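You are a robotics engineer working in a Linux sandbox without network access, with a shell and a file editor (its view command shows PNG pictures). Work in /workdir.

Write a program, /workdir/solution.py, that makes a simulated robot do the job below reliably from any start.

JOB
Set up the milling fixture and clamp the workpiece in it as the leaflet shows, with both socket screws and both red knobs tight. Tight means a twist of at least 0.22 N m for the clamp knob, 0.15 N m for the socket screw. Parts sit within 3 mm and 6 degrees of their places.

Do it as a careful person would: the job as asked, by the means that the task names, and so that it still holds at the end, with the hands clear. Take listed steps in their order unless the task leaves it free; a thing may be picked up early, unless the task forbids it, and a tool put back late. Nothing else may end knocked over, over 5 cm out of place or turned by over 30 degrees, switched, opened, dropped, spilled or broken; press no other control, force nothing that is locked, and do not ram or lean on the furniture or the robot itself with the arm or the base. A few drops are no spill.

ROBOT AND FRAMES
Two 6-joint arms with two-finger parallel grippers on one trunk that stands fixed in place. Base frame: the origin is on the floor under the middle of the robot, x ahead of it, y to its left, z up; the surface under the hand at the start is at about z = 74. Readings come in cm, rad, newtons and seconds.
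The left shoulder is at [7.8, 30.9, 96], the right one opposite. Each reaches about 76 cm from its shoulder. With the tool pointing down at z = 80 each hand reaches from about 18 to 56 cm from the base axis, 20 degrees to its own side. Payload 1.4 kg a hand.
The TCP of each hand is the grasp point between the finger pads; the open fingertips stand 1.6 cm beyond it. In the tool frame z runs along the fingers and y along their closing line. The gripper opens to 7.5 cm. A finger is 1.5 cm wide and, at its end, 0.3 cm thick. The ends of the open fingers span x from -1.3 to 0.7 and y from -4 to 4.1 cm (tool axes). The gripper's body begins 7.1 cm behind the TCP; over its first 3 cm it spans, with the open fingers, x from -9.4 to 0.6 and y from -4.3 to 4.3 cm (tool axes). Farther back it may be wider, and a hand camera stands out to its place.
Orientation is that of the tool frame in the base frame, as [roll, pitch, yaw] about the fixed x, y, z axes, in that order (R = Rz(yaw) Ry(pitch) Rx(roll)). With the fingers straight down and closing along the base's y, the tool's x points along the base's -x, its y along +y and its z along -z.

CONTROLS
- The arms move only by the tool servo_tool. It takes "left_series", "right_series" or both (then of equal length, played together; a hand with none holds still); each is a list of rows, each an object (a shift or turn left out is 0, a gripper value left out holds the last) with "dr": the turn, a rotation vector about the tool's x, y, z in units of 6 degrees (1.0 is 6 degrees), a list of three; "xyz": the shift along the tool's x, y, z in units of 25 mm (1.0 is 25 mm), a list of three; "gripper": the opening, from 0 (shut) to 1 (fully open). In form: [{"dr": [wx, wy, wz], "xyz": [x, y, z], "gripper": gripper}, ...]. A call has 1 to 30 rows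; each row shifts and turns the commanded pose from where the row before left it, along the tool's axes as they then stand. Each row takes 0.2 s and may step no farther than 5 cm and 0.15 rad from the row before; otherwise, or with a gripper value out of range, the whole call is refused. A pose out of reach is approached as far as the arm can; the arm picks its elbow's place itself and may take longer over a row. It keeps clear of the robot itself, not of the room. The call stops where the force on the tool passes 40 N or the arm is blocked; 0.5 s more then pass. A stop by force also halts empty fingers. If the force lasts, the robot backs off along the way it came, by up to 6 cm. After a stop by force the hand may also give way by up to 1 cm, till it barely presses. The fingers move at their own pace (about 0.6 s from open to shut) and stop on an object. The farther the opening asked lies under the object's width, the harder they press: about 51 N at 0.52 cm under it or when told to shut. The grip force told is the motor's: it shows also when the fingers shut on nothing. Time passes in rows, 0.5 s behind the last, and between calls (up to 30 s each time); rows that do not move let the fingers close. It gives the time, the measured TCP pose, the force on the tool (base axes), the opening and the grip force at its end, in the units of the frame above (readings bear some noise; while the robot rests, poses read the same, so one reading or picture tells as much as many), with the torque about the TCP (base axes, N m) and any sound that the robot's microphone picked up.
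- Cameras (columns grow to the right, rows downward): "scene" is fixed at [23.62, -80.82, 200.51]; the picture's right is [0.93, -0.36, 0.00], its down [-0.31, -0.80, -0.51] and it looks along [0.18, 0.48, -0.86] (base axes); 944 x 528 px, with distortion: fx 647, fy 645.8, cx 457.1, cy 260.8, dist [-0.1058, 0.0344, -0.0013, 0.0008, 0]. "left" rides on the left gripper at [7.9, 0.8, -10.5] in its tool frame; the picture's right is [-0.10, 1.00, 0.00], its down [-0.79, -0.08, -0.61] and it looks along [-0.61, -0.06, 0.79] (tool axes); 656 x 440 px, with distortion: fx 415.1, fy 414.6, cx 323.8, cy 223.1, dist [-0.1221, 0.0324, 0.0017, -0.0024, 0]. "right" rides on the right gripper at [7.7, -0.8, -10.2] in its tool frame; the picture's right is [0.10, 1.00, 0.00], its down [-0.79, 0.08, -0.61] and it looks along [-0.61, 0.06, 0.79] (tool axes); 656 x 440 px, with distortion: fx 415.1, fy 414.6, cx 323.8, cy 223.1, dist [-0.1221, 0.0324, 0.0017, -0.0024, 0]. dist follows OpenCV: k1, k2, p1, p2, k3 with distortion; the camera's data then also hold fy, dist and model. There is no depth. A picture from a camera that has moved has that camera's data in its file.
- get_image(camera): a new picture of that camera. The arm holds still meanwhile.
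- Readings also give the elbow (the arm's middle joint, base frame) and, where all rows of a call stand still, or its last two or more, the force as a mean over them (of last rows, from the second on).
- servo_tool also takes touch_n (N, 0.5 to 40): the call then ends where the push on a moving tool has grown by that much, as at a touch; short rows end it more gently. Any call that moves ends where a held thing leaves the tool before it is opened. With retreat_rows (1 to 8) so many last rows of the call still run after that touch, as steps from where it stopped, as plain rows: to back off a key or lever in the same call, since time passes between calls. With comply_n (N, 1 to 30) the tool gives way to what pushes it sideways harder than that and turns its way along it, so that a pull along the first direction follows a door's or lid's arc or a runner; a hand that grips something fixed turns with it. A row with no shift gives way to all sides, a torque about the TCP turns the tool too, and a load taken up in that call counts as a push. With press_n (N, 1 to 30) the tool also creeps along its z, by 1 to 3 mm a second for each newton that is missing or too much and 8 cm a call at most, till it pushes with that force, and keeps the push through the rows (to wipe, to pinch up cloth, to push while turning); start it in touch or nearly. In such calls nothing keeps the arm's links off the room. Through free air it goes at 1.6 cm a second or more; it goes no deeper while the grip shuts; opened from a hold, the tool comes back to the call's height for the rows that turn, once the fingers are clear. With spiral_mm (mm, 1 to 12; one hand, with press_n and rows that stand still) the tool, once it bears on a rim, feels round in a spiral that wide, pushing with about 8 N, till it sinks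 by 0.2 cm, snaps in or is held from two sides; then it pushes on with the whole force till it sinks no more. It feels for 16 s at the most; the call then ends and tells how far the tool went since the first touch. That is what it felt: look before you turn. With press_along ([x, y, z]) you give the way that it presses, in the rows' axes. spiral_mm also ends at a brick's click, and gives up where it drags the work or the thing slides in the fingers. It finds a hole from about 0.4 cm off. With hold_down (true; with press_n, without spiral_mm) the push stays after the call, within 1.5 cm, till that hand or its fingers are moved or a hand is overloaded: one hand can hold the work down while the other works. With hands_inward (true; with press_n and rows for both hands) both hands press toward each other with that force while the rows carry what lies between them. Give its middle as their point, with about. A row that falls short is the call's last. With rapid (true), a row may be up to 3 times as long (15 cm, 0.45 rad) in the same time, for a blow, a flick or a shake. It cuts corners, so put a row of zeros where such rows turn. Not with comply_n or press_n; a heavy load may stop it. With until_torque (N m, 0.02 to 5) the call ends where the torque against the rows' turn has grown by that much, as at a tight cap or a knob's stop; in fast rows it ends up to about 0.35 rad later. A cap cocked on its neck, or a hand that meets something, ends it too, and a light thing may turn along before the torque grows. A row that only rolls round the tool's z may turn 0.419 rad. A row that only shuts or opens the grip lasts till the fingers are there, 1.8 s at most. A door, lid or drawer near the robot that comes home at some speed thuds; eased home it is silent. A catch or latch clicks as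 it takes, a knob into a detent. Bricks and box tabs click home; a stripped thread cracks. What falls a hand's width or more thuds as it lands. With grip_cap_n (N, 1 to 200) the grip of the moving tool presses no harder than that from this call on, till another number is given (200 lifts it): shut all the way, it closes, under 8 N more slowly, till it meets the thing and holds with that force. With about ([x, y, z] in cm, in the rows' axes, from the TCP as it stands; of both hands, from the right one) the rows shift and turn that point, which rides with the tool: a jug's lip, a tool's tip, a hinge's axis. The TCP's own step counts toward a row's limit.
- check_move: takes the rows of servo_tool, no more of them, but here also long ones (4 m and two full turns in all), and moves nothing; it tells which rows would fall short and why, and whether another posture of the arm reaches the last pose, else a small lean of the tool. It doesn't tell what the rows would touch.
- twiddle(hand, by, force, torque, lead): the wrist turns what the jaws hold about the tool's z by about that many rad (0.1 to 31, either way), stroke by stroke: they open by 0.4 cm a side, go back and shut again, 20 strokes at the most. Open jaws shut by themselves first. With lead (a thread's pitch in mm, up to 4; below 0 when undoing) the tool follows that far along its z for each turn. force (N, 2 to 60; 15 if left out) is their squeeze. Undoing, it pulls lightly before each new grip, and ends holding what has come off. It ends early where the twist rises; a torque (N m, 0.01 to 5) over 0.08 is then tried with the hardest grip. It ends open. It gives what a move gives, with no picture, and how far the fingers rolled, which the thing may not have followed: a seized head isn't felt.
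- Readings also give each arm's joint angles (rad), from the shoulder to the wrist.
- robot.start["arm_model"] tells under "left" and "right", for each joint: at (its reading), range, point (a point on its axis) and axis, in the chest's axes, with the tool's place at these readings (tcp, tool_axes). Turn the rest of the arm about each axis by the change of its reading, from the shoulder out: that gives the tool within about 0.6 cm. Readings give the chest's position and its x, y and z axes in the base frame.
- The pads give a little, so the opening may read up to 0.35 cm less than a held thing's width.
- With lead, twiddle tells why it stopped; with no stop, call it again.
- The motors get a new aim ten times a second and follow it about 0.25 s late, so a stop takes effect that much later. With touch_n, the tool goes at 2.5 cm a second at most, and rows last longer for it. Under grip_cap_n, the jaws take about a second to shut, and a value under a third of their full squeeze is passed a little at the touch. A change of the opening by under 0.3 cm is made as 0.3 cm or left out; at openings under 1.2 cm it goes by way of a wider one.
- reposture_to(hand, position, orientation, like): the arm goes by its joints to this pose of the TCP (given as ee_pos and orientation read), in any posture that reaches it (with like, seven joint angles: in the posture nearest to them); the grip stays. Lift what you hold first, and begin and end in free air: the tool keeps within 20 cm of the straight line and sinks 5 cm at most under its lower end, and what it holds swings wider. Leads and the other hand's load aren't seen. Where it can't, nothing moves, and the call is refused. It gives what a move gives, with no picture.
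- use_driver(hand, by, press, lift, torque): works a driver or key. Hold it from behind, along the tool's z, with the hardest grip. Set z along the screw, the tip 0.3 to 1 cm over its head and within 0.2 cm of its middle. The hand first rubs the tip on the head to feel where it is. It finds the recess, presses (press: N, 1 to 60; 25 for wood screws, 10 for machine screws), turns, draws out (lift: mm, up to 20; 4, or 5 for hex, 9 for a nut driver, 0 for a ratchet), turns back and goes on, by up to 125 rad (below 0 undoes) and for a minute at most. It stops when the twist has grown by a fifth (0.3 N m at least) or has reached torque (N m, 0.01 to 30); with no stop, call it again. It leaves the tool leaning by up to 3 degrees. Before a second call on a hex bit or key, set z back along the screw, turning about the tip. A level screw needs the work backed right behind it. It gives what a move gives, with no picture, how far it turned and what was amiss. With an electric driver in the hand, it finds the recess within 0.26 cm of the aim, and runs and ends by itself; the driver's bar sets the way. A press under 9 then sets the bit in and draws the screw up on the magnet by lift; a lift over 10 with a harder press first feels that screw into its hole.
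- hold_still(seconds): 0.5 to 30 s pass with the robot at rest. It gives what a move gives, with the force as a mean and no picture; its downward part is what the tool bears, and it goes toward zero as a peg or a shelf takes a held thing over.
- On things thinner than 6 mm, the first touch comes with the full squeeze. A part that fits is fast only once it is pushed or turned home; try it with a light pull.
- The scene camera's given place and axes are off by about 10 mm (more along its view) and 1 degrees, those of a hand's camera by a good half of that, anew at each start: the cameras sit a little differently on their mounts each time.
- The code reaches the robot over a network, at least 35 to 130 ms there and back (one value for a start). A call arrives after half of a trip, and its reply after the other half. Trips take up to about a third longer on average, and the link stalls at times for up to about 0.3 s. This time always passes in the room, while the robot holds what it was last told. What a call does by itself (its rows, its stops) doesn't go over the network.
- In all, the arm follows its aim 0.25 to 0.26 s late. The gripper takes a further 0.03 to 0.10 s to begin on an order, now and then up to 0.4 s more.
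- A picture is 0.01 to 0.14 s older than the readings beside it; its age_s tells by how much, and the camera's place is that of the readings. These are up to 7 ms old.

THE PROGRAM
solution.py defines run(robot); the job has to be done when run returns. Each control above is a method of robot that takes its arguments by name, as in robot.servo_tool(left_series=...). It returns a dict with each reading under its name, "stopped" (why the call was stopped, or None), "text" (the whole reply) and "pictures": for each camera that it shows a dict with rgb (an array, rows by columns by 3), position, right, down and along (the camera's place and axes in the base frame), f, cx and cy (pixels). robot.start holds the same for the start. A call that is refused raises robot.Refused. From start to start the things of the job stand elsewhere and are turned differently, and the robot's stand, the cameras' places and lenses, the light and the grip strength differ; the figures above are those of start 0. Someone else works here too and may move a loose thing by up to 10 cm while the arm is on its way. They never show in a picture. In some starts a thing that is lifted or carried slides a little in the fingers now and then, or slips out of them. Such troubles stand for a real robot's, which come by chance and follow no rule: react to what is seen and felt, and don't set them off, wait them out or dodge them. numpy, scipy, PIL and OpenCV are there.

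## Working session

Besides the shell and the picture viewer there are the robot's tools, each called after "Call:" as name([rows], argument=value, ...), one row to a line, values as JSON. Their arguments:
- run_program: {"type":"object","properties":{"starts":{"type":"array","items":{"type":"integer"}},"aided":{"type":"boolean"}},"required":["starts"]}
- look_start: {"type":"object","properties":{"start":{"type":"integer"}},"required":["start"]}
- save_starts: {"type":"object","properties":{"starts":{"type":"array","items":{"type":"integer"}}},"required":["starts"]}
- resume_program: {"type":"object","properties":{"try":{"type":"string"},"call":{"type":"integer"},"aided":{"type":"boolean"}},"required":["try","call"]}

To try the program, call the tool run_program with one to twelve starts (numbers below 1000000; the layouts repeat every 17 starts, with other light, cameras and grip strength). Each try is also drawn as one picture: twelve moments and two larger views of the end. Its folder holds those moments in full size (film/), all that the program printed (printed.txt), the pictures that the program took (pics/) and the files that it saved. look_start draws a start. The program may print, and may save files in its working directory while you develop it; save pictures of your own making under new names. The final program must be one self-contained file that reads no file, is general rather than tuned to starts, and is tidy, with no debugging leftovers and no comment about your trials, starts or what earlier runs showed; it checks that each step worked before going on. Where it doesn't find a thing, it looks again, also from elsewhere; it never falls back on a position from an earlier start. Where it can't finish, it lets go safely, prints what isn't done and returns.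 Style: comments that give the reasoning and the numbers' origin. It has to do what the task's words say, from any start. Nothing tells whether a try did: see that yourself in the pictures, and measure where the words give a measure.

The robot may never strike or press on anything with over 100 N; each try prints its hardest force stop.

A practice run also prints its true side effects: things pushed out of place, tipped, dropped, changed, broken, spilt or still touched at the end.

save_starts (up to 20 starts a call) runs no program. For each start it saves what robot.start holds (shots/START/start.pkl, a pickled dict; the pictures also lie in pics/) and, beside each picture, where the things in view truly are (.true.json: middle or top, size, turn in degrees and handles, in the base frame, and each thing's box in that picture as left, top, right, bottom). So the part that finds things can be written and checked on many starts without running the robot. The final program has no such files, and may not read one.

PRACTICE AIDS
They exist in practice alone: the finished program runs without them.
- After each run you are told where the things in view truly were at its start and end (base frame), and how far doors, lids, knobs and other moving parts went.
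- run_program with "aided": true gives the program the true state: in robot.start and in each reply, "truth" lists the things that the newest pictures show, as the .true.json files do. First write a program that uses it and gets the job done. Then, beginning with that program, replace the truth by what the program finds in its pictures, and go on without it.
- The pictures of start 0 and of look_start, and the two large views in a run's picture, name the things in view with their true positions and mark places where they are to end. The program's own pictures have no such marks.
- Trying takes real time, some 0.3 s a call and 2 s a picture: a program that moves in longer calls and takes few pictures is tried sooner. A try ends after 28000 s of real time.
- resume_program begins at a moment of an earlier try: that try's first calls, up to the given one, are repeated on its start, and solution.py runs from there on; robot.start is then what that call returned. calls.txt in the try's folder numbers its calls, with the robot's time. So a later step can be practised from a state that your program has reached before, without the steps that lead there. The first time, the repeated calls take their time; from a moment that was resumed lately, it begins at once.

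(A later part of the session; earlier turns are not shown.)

View /workdir/v/m0.png

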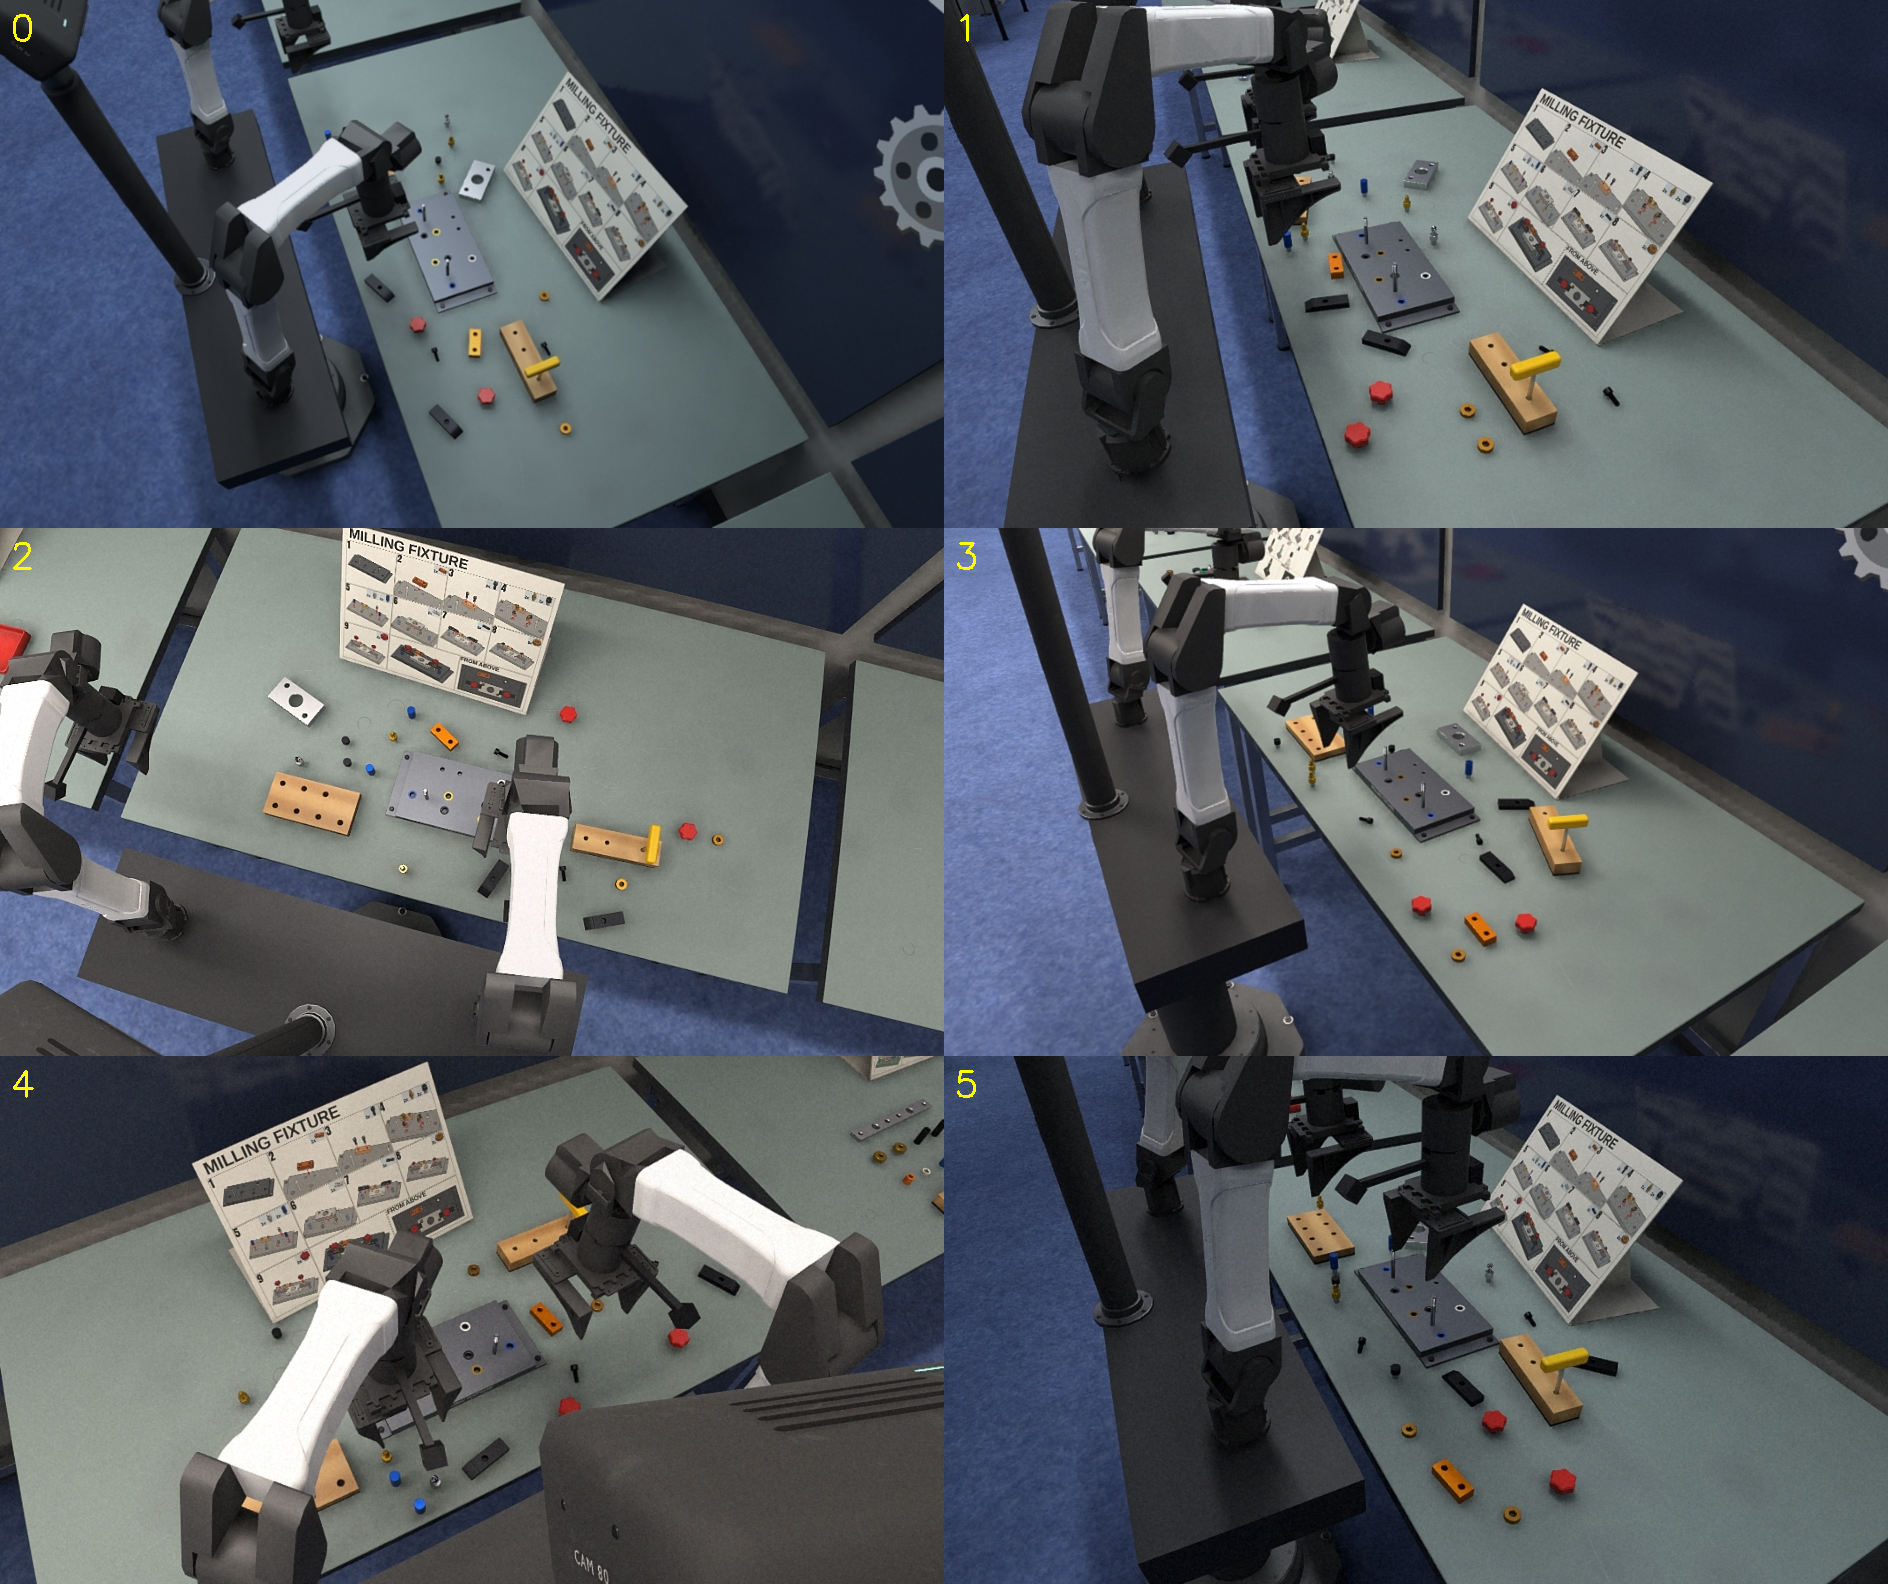

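View /workdir/v/m1.png

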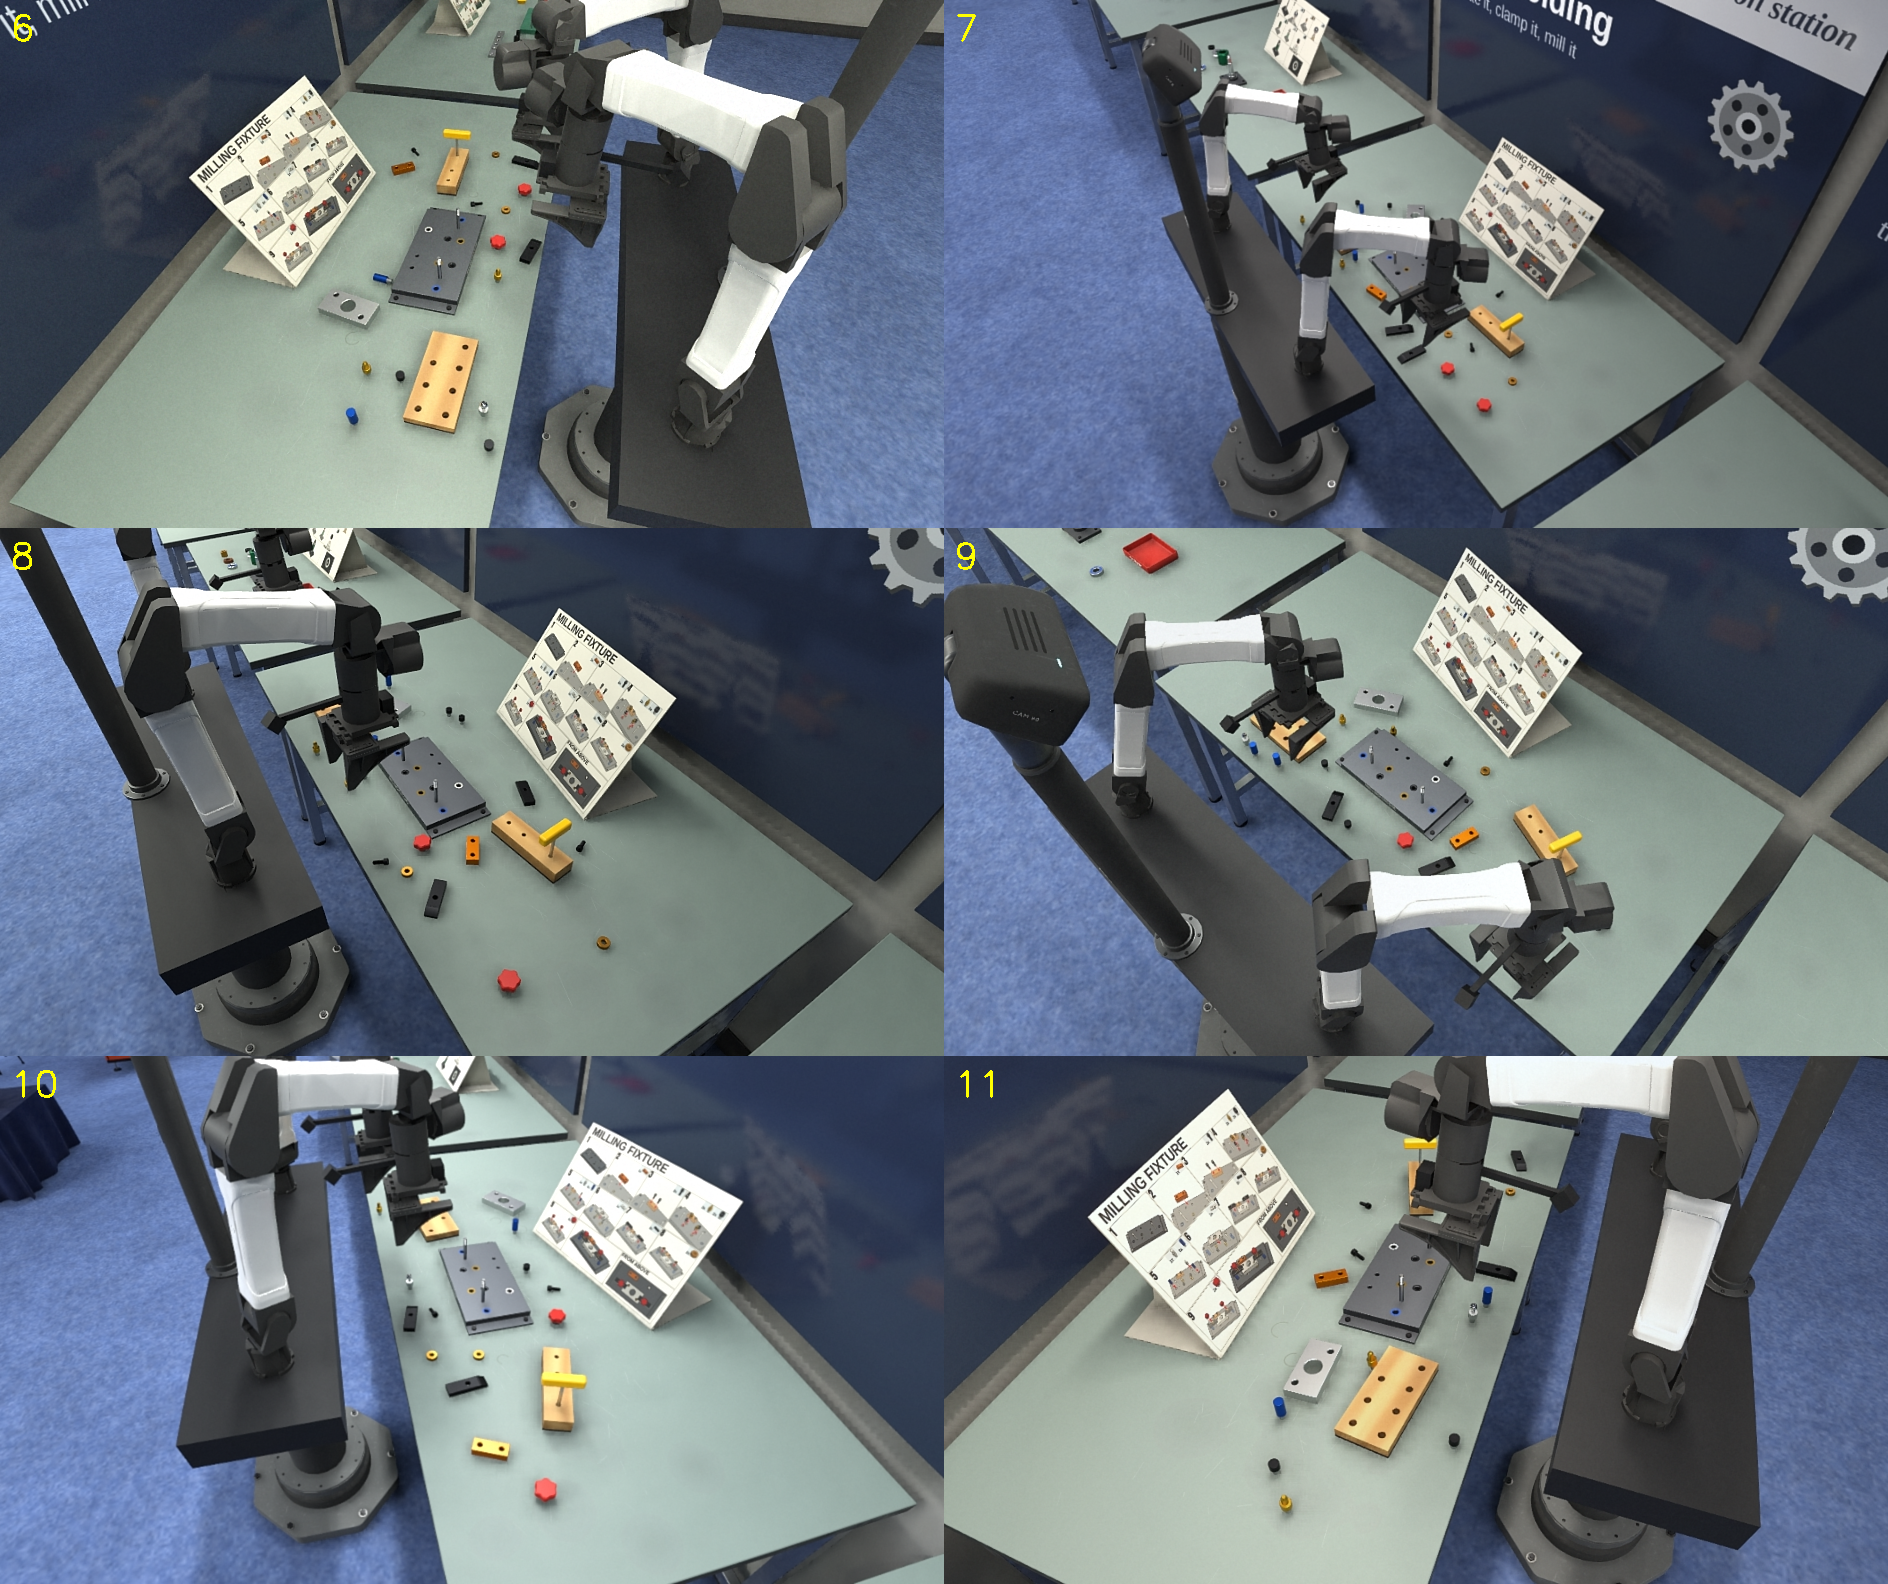

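View /workdir/v/m2.png

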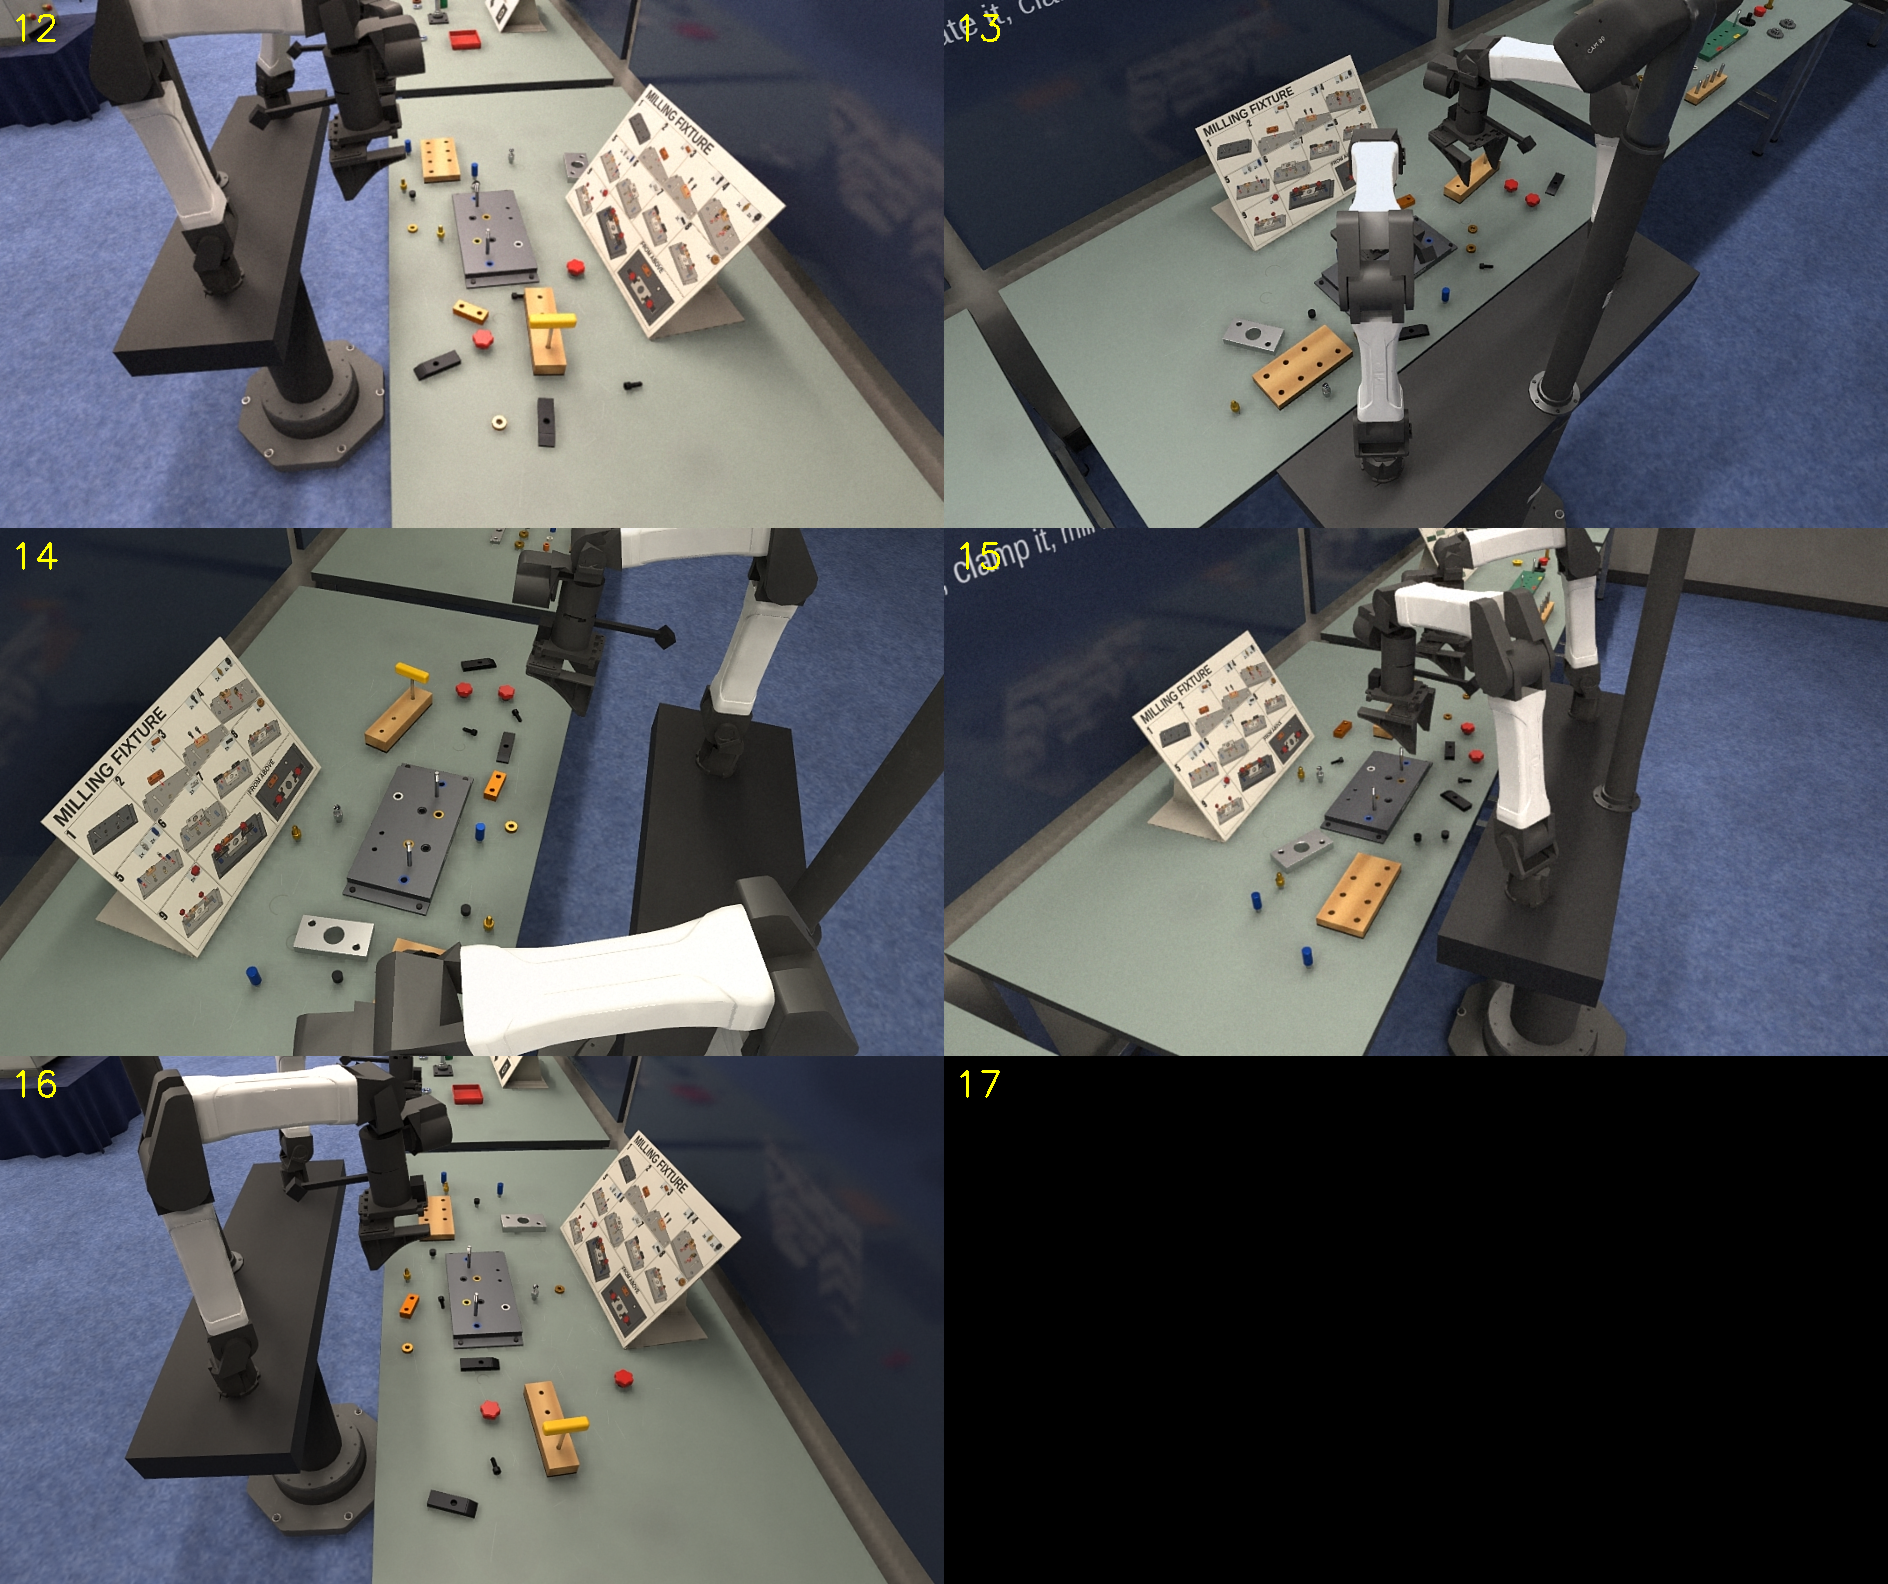

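```bash
cd /workdir; python3 -c "
import json,glob,pickle
for s in range(17):
    T={}
    for f in glob.glob(f'shots/{s}/pics/*.true.json'):
        for t in json.load(open(f))['things']:
            T[(t['name'],tuple(t['centre']))]=t
    d=pickle.load(open(f'shots/{s}/start.pkl','rb'))
    print('==',s,len(T),d['left_ee_pos'],d['right_ee_pos'],d['chest position'],[ (c,d['pictures'][c]['f'],d['pictures'][c]['rgb'].shape[:2]) for c in ('left','right')])
    print('; '.join(f\"{k[0].split()[0][:4]}{k[0].split()[1][:1]} {k[1][0]:.0f},{k[1][1]:.0f}\"+(f' T{t[\"tilt\"]}' if t['tilt'] else '')+(f' y{t[\"yaw\"]:.0f}' if k[0] in('aluminum workpiece','setting block','strap clamp','socket screw') else '') for k,t in sorted(T.items())))
"
```

```text
== 0 16 [28.06, 42.99, 98.54] [30.15, -14.69, 102.07] [-0.01, -0.0, 95.99] [('left', 415.1, (440, 656)), ('right', 415.1, (440, 656))]
alumw 63,10 y-131; clamk 36,-22; clamk 44,-42; heelp 32,36; heelp 37,10; restb 44,13; restb 56,19; settb 46,-30 y67; shoup 55,13; shoup 61,23; socks 38,-29 T81 y-153; strac 32,-10 y115; strac 35,-44 y113; thicw 56,-54; thicw 65,-25; toolb 62,30
== 1 16 [29.37, 15.45, 98.81] [26.29, -8.3, 98.73] [0.01, 0.0, 95.99] [('left', 415.1, (440, 656)), ('right', 415.1, (440, 656))]
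alumw 68,37 y-128; clamk 31,-29; clamk 37,-23; heelp 32,19; heelp 53,33; restb 48,44 T180; restb 51,52; settb 40,10 y-101; shoup 36,21; shoup 60,24; socks 68,-36 T81 y-28; strac 35,0 y-11; strac 41,-13 y136; thicw 47,-36; thicw 47,-30; toolb 60,10
== 2 16 [29.33, 41.54, 98.59] [30.49, -25.31, 98.74] [-0.01, 0.01, 96.0] [('left', 415.1, (440, 656)), ('right', 415.1, (440, 656))]
alumw 55,25 y-112; clamk 48,-59; clamk 66,-31; heelp 44,5; heelp 58,1; restb 45,10; restb 49,12; settb 55,-7 y59; shoup 27,-6; shoup 52,3; socks 55,-19 T81 y-41; strac 27,-46 y-66; strac 30,-24 y-20; thicw 35,-48; thicw 48,-66; toolb 43,20
== 3 16 [29.1, 40.87, 98.49] [31.79, -23.78, 98.73] [-0.01, -0.02, 95.99] [('left', 415.1, (440, 656)), ('right', 415.1, (440, 656))]
alumw 74,2 y88; clamk 38,-41; clamk 50,-53; heelp 60,21; heelp 67,-11; restb 36,21; restb 57,4; settb 44,-50 y-93; shoup 36,3; shoup 38,7; socks 57,-30 T81 y126; strac 55,-38 y92; strac 70,-25 y150; thicw 38,-52; thicw 41,-26; toolb 53,24
== 4 16 [27.48, 2.15, 99.08] [29.95, -26.14, 98.73] [-0.03, -0.01, 96.02] [('left', 415.1, (440, 656)), ('right', 415.1, (440, 656))]
alumw 51,12 y-47; clamk 28,-24; clamk 30,-47; heelp 24,4; heelp 29,6; restb 61,13; settb 44,-29 y10; shoup 33,5; shoup 52,22; socks 33,-28 T81 y-140; socks 46,-53 T81 y-29; strac 27,-8 y-78; strac 37,-62 y28; thicw 42,-39; thicw 59,-23; toolb 26,0
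== 5 16 [27.1, 4.54, 98.93] [32.17, -23.29, 98.79] [0.02, 0.01, 96.0] [('left', 415.1, (440, 656)), ('right', 415.1, (440, 656))]
alumw 55,17 y-116; clamk 40,-36; clamk 42,-48; heelp 33,12; heelp 46,13; restb 31,-20; restb 32,7; settb 29,-41 y98; shoup 30,3; shoup 39,37; socks 29,-11 T81 y175; strac 40,-27 y-83; strac 62,-32 y-46; thicw 28,-31; thicw 34,-49; toolb 59,-4
== 6 16 [25.42, 9.34, 101.87] [30.77, -13.16, 98.86] [0.0, -0.0, 95.99] [('left', 415.1, (440, 656)), ('right', 415.1, (440, 656))]
alumw 68,14 y172; clamk 39,-31; clamk 42,-11; heelp 57,36; heelp 64,5 T90; restb 35,35; restb 52,27; settb 72,-34 y35; shoup 40,-1; shoup 59,27; socks 50,-24 T81 y-88; strac 35,-11 y76; strac 41,-44 y-12; thicw 42,-23; thicw 50,-46; toolb 37,29
== 7 16 [29.88, 15.34, 98.82] [25.56, -46.71, 101.7] [-0.0, -0.0, 96.0] [('left', 415.1, (440, 656)), ('right', 415.1, (440, 656))]
alumw 64,14 y54; clamk 38,-42; clamk 39,-56; heelp 38,6; heelp 50,25; restb 51,29; restb 60,22; settb 36,-9 y105; shoup 32,31; shoup 33,6; socks 48,-39 T81 y121; strac 33,-33 y0; strac 35,-24 y159; thicw 45,-32; thicw 50,-54; toolb 31,22
== 8 16 [30.76, 29.93, 98.33] [26.55, -29.5, 98.72] [-0.0, -0.0, 95.99] [('left', 415.1, (440, 656)), ('right', 415.1, (440, 656))]
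alumw 54,16 y-64; clamk 38,-64; clamk 39,-31; heelp 43,1; heelp 58,25; restb 66,5; restb 67,1; settb 47,-37 y58; shoup 31,7; shoup 33,-8; socks 30,-31 T81 y-149; strac 36,-43 y48; strac 66,-28 y-110; thicw 34,-35; thicw 56,-65; toolb 37,-6
== 9 16 [31.49, 10.51, 99.0] [25.16, -47.4, 100.79] [0.0, 0.0, 96.02] [('left', 415.1, (440, 656)), ('right', 415.1, (440, 656))]
alumw 66,21 y119; clamk 36,-50; clamk 42,-12; heelp 35,30; heelp 37,24; restb 37,0; restb 44,16; settb 52,-20 y166; shoup 56,22; shoup 62,11; socks 56,-54 T81 y-103; socks 65,-4 T81 y-49; strac 38,7 y-154; strac 43,-20 y158; thicw 69,-12; toolb 36,34
== 10 16 [26.6, 5.26, 98.99] [29.88, -14.81, 98.75] [-0.01, 0.01, 96.02] [('left', 415.1, (440, 656)), ('right', 415.1, (440, 656))]
alumw 64,27 y124; clamk 45,-57; clamk 61,-20; heelp 62,13; plugb 43,24; restb 38,21 T11; restb 60,-3; settb 39,-47 y154; shoup 30,31; socks 36,-12 T81 y165; socks 64,-11 T81 y47; strac 31,-13 y-105; strac 38,-33 y-174; thicw 33,-24; thicw 42,-26; toolb 33,-3
== 11 16 [32.04, 23.1, 98.69] [29.3, -40.38, 98.49] [0.01, 0.0, 95.99] [('left', 415.1, (440, 656)), ('right', 415.1, (440, 656))]
alumw 55,32 y93; clamk 41,-14; clamk 48,-35; heelp 33,7; heelp 56,41; restb 30,37; restb 52,50; settb 62,10 y37; shoup 46,28 T8; shoup 48,54; socks 65,-14 T81 y-86; strac 33,-2 y0; strac 37,-43 y-67; thicw 33,-34; thicw 36,-29; toolb 34,12
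== 12 16 [27.53, 2.51, 99.0] [29.0, -27.06, 101.92] [0.01, -0.02, 96.0] [('left', 415.1, (440, 656)), ('right', 415.1, (440, 656))]
alumw 78,12 y80; clamk 48,-39; clamk 68,-24; heelp 37,25; heelp 53,11; restb 38,5; restb 52,8 T90; settb 47,-32 y-35; shoup 36,8; shoup 43,-10; socks 56,-29 T82 y83; strac 40,-42 y20; strac 55,-54 y79; thicw 37,-6; thicw 48,-54; toolb 63,18
== 13 16 [26.25, 8.77, 98.81] [33.54, -20.98, 98.86] [0.01, 0.01, 96.0] [('left', 415.1, (440, 656)), ('right', 415.1, (440, 656))]
alumw 47,28 y-148; clamk 34,-44; clamk 41,-44; heelp 28,-7; heelp 52,2; restb 25,15; restb 43,16; settb 56,-20 y-101; shoup 33,12; shoup 36,40; socks 28,-21 T81 y170; strac 27,4 y60; strac 35,-54 y-72; thicw 34,-22; thicw 38,-27; toolb 27,25
== 14 16 [29.98, 39.42, 98.43] [29.91, -25.79, 98.73] [0.0, -0.01, 96.0] [('left', 415.1, (440, 656)), ('right', 415.1, (440, 656))]
alumw 59,13 y-172; clamk 46,-50; clamk 55,-48; heelp 42,-12; heelp 67,23; restb 41,3; restb 56,19; settb 42,-24 y-96; shoup 37,5; shoup 72,-3; socks 42,-44 T81 y-170; socks 51,-37 T81 y-79; strac 43,-35 y-88; strac 54,-59 y29; thicw 38,-16; toolb 67,-9
== 15 16 [30.82, 12.31, 98.89] [29.73, -14.76, 98.79] [-0.01, 0.01, 96.0] [('left', 415.1, (440, 656)), ('right', 415.1, (440, 656))]
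alumw 50,23 y-116; clamk 28,-20; clamk 33,-31; heelp 36,48; heelp 50,40; restb 26,10; restb 30,13; settb 62,-21 y89; shoup 50,33; shoup 62,2; socks 28,-11 T81 y147; strac 28,-3 y150; strac 35,-22 y107; thicw 39,-49; thicw 40,-37; toolb 58,0
== 16 16 [27.93, 43.21, 98.68] [28.72, -17.03, 101.19] [0.01, -0.0, 96.0] [('left', 415.1, (440, 656)), ('right', 415.1, (440, 656))]
alumw 63,26 y178; clamk 47,-31; clamk 73,-26; heelp 43,48; heelp 58,41; restb 39,14; restb 52,36; settb 33,-3 y70; shoup 33,6; shoup 44,43; socks 47,-41 T81 y160; strac 39,-47 y161; strac 46,-20 y179; thicw 32,-15; thicw 67,1; toolb 60,-2
```

```bash
cd /workdir; mkdir -p dev; cat > dev/lib0.py <<'EOF'
import numpy as np, cv2, pickle, time
from scipy.spatial.transform import Rotation as Rot
np.set_printoptions(precision=2, suppress=True, linewidth=200)
DOWN=np.diag([-1.,1.,-1.])
def Rz(a): return Rot.from_euler('z',a).as_matrix()
def Ry(a): return Rot.from_euler('y',a).as_matrix()
def Rx(a): return Rot.from_euler('x',a).as_matrix()
def pose(r,h): return np.array(r[h+'_ee_pos'],float), Rot.from_euler('xyz',r[h+'_orientation']).as_matrix()
def rows_to(p0,R0,p1,R1,step=3.0,ang=0.14,grip=None):
    rv=Rot.from_matrix(R0.T@R1).as_rotvec()
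    n=max(1,int(np.ceil(np.linalg.norm(p1-p0)/step)),int(np.ceil(np.linalg.norm(rv)/ang)))
    rows=[];R=R0.copy();d=(p1-p0)/n
    for i in range(n):
        row={'xyz':list(map(float,R.T@d/2.5)),'dr':list(map(float,rv/n/np.radians(6)))}
        if grip is not None: row['gripper']=grip
        rows.append(row);R=R@Rot.from_rotvec(rv/n).as_matrix()
    return rows
EOF
cat dev/lib0.py > solution.py; cat >> solution.py <<'EOF'
def run(robot):
    r=robot.start
    print(r.get('truth'))
    h='right'
    def go(p,R,**k):
        nonlocal r
        p0,R0=pose(r,h)
        r=robot.servo_tool(**{h+'_series':rows_to(p0,R0,np.array(p,float),R,**k)})
        q,Q=pose(r,h)
        print('go',p,'->',q,np.degrees(Rot.from_matrix(Q@R.T).as_rotvec()),r['stopped'],r['t'],list(r['pictures']) if 'pictures' in r else None)
    go([40,-15,100],DOWN)
    print(r['text'])
    for i in range(3):
        r=robot.servo_tool(right_series=[{}]); print(pose(r,h)[0],r['t'])
    x=robot.get_image(camera='right'); print(x['text'], x.keys())
    for y,z in ((-12,100),(0,100),(-12,90),(0,90)):
        go([62,y,z],Ry(-np.radians(45))@DOWN)
        x=robot.get_image(camera='right')
        print(x.get('truth'))
    x=robot.get_image(camera='scene')
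    print(x.get('truth'))
EOF
```

```text
(no output)
```

Call:
run_program(starts=[0])

```text
start 0: the program ran to its end; ended at 10 s after 14 calls; force stops 0; side effects: none; picture: runs/002_start0/film.png
truly, at the start (base frame, cm): rest button middle [56.0, 19.0, 75.2], turned -86.0 degrees; rest button middle [43.6, 13.3, 75.2], turned -178.0 degrees; shoulder pin middle [61.1, 23.4, 75.9], turned 106.0 degrees; shoulder pin middle [54.6, 13.0, 75.9], turned 173.0 degrees; heel post middle [32.3, 36.0, 76.1], turned 127.0 degrees; heel post middle [37.0, 10.3, 76.1], turned -26.0 degrees; tooling ball middle [62.5, 30.4, 76.1], turned -54.0 degrees; aluminum workpiece middle [62.9, 9.9, 74.9], turned -131.0 degrees; strap clamp middle [31.6, -9.9, 74.6], turned 115.0 degrees; thick washer middle [56.5, -53.5, 74.4], turned 152.0 degrees; strap clamp middle [34.8, -43.7, 74.6], turned 113.0 degrees; thick washer middle [65.0, -24.8, 74.4], turned -133.0 degrees; setting block middle [46.4, -30.0, 74.8], turned 67.0 degrees; clamp knob middle [36.5, -22.0, 75.2], turned 49.0 degrees; clamp knob middle [44.1, -41.9, 75.2], turned -138.0 degrees; socket screw middle [37.9, -29.4, 74.5], turned -153.0 degrees
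truly, at the end (base frame, cm): rest button middle [56.0, 19.0, 75.2], turned -86.0 degrees; rest button middle [43.6, 13.3, 75.2], turned -178.0 degrees; shoulder pin middle [54.6, 13.0, 75.9], turned 173.0 degrees; heel post middle [32.3, 36.0, 76.1], turned 127.0 degrees; heel post middle [37.0, 10.3, 76.1], turned -26.0 degrees; tooling ball middle [62.5, 30.4, 76.1], turned -54.0 degrees; aluminum workpiece middle [62.9, 9.9, 74.9], turned -131.0 degrees; strap clamp middle [31.6, -9.9, 74.6], turned 115.0 degrees; thick washer middle [56.5, -53.5, 74.4], turned 152.0 degrees; strap clamp middle [34.8, -43.7, 74.6], turned 113.0 degrees; thick washer middle [65.0, -24.8, 74.4], turned -133.0 degrees; setting block middle [46.4, -30.0, 74.8], turned 67.0 degrees; clamp knob middle [36.5, -22.0, 75.2], turned 49.0 degrees; clamp knob middle [44.1, -41.9, 75.2], turned -138.0 degrees; socket screw middle [37.9, -29.4, 74.5], turned -153.0 degrees; socket screw middle [60.1, -36.5, 74.5], turned -145.0 degrees
None
go [40, -15, 100] -> [ 38.38 -14.77 100.34] [ 0.09 -1.72 -0.32] None 1.4 []
t: 1.4
left_ee_pos: [28.06, 42.99, 98.53]
left_orientation: [3.138, -0.031, -3.128]
left_ft_force: [0.1, 0.0, -0.7]
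left_wrist_torque: [0.0, -0.03, 0.02]
left_opening: 7.5
left_grasp_force: 0.0
left_joint angles: [-0.449, 0.112, 0.0, 1.693, 1.365, 1.587, -0.435]
left_elbow: [10.42, 32.09, 122.22]
right_ee_pos: [38.38, -14.77, 100.34]
right_orientation: [3.14, 0.03, 3.136]
right_ft_force: [-2.5, -1.6, -1.5]
right_wrist_torque: [0.01, -0.03, -0.02]
right_opening: 7.5
right_grasp_force: 0.1
right_joint angles: [0.396, 0.49, 0.0, 1.112, 1.51, 1.58, 0.401]
right_elbow: [19.3, -24.39, 119.28]
right hand out of reach, approached as far as the arm can: row 4 (row 4: joint 4 at its end (1 is at the shoulder); short by 1.6 cm and 0.0 rad)
right joints allow a turn about the tool's z of: [1.571, -2.443]
chest position: [-0.01, -0.0, 95.99]
chest axes: [[1.0, 0.0, 0.0], [0.0, 1.0, 0.0], [0.0, 0.0, 1.0]]
[ 38.29 -14.84 100.36] 2.1
[ 38.3  -14.84 100.36] 2.9
[ 38.31 -14.84 100.37] 3.6
taken dict_keys(['stopped', 'text', 'taken', 'pictures'])
go [62, -12, 100] -> [ 60.26 -11.6   99.19] [0.65 3.92 0.7 ] None 5.8 []
None
go [62, 0, 100] -> [ 62.66  -6.58 100.69] [ 1.07 -2.26  1.76] None 6.8 []
None
go [62, -12, 90] -> [ 60.58 -13.19  86.96] [-2.64  4.89 -2.52] None 8.5 []
None
go [62, 0, 90] -> [63.14  0.86 94.52] [ 3.39 -6.04  2.28] None 10.1 []
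None
None
```

```bash
cd /workdir; ls -R runs/002_start0; cat runs/002_start0/calls.txt; python3 -c "
import cv2,numpy as np,glob
fs=sorted(glob.glob('runs/002_start0/pics/*right.png'))[-4:]
ims=[cv2.imread(f)[::-1,::-1] for f in fs]
cv2.imwrite('v/a.png',np.vstack([np.hstack(ims[:2]),np.hstack(ims[2:])]))"
```

```text
runs/002_start0:
calls.txt
film
film.png
pics
printed.txt
solution.py

runs/002_start0/film:
00_0s.png
01_0s.png
02_6s.png
03_6s.png
04_6s.png
05_6s.png
06_10s.png
07_10s.png
08_10s.png
09_10s.png
10_10s.png
11_10s.png

runs/002_start0/pics:
000_left.json
000_left.png
000_right.json
000_right.png
000_scene.json
000_scene.png
005_right.json
005_right.png
008_right.json
008_right.png
010_right.json
010_right.png
012_right.json
012_right.png
014_right.json
014_right.png
015_scene.json
015_scene.png
1 1.4 s servo_tool
2 2.1 s servo_tool
3 2.9 s servo_tool
4 3.6 s servo_tool
5 3.7 s get_image
6 5.8 s servo_tool
7 5.9 s get_image
8 6.8 s servo_tool
9 6.9 s get_image
10 8.5 s servo_tool
11 8.5 s get_image
12 10.1 s servo_tool
13 10.1 s get_image
14 10.2 s get_image
```

View /workdir/v/a.png

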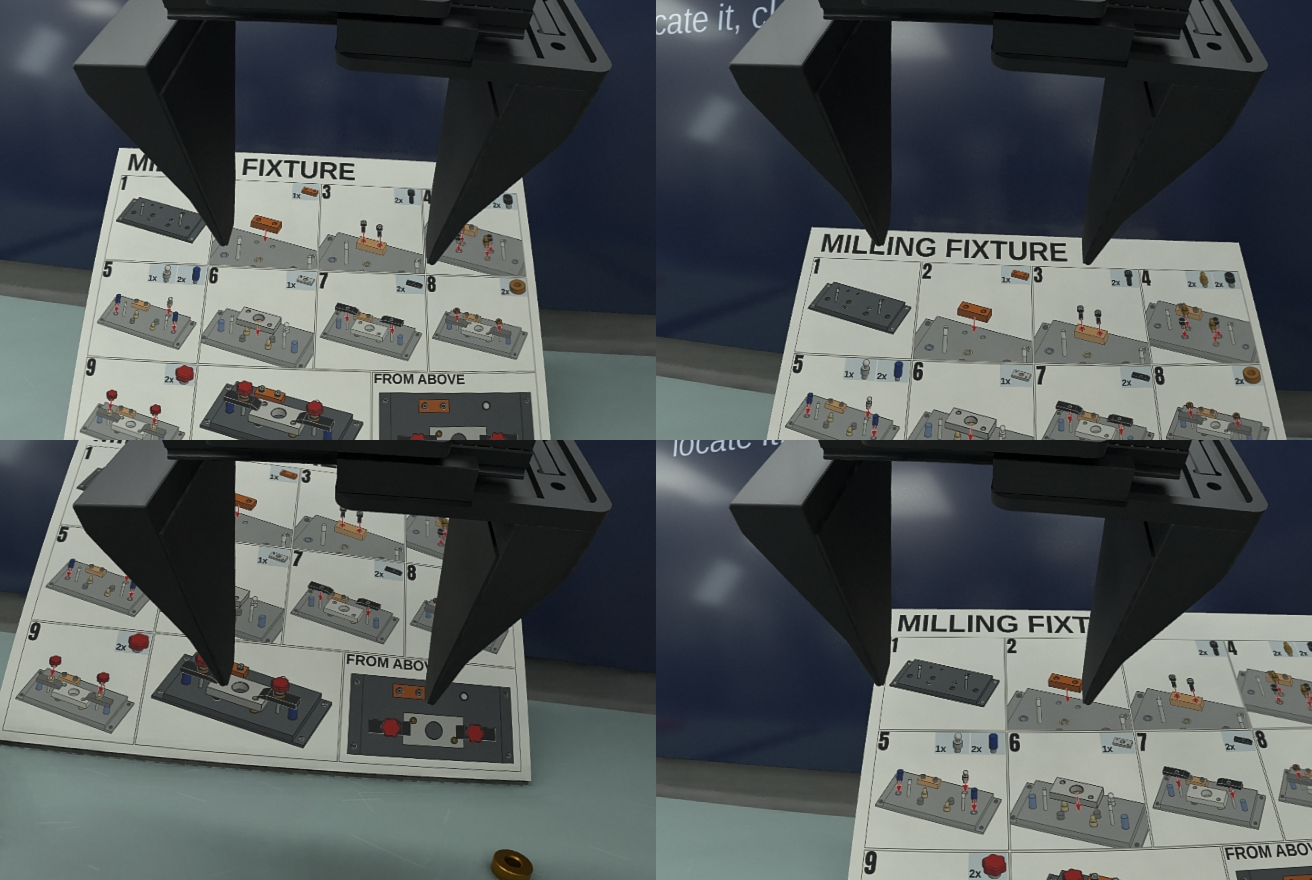

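```bash
cd /workdir; cat > dev/lib1.py <<'EOF'
class Kin:
    def __init__(s,m,chest):
        k=[i for i in range(7) if np.linalg.norm(m['axis'][i])>0.5]; s.k=k
        s.at=np.array(m['at'])[k]; s.rng=np.array(m['range'])[k]
        s.pt=np.array(m['point'])[k]+chest; s.ax=np.array(m['axis'])[k]; s.ax/=np.linalg.norm(s.ax,axis=1)[:,None]
        s.tcp=np.array(m['tcp'])+chest; s.R=Rot.from_matrix(np.array(m['tool_axes']).T).as_matrix()
    def fk(s,q):
        R=np.eye(3);t=np.zeros(3);P=[];A=[]
        for i in range(6):
            P.append(R@s.pt[i]+t);A.append(R@s.ax[i])
            Q=cv2.Rodrigues(s.ax[i]*(q[i]-s.at[i]))[0]
            t=t+R@(s.pt[i]-Q@s.pt[i]);R=R@Q
        return R@s.tcp+t,R@s.R,np.array(P),np.array(A)
    def ik(s,p,R,q=None,margin=0.0):
        q=s.at.copy() if q is None else q.copy()
        for it in range(60):
            pp,RR,P,A=s.fk(q)
            e=np.r_[p-pp,20*cv2.Rodrigues(R@RR.T)[0].ravel()]
            if np.linalg.norm(e)<0.01: break
            J=np.vstack([np.cross(A,pp-P).T,20*A.T])
            dq=np.linalg.solve(J.T@J+1.0*np.eye(6),J.T@e)
            q=np.clip(q+dq*min(1,0.5/np.abs(dq).max()),s.rng[:,0]+margin,s.rng[:,1]-margin)
        return q,np.linalg.norm(e)
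class Arm:
    def __init__(s,robot,h):
        s.robot=robot;s.h=h;s.r=robot.start;s.p,s.R=pose(s.r,h)
        s.kin=Kin(robot.start['arm_model'][h],np.array(robot.start['chest position']))
    def meas(s): return pose(s.r,s.h)
    def q(s): return np.array(s.r[s.h+'_joint angles'])[s.kin.k]
    def go(s,p,R=None,grip=None,step=3.0,hold=0,quiet=False,**k):
        R=s.R if R is None else R; p=np.array(p,float)
        rows=rows_to(s.p,s.R,p,R,grip=grip,step=step)+[{}]*hold
        s.r=s.robot.servo_tool(**{s.h+'_series':rows},**k)
        s.p,s.R=p,R
        q,Q=s.meas()
        extra=[l for l in s.r['text'].split('\n') if not any(l.startswith(x) for x in('t:','left_','right_','chest')) and 'allow a turn' not in l]
        if not quiet: print(s.h,'go',p,'err',q-p,np.degrees(Rot.from_matrix(Q@R.T).as_rotvec()),'F',np.array(s.r[s.h+'_ft_force']),'op',s.r[s.h+'_opening'],s.r['stopped'],s.r['t'],extra)
    def pic(s): return s.robot.get_image(camera=s.h)['pictures'][s.h]
def orient(az,tilt,roll=0):
    return Rz(np.radians(az))@Ry(-np.radians(tilt))@Rz(np.radians(roll))@DOWN
EOF
cat dev/lib0.py dev/lib1.py > solution.py; cat >> solution.py <<'EOF'
def run(robot):
    print(robot.start.get('truth'))
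    a=Arm(robot,'right')
    a.go([50,-15,98],orient(15,30))
    for p in ([70,-14,88],[72,-14,94],[71,-5,92],[70,-4,85],[70,2,90]):
        R=orient(15,55)
        print(a.kin.ik(np.array(p,float),R,a.q()))
        a.go(p,R); a.pic()
    a.go([55,-10,95],orient(20,20))
    for p,R in (([50,-5,88],orient(20,15)),([52,-3,84],orient(20,20)),([48,-10,84],orient(0,10))):
        print(a.kin.ik(np.array(p,float),R,a.q()))
        a.go(p,R); x=robot.get_image(camera='right')
    print(x.get('truth'))
EOF
```

```text
(no output)
```

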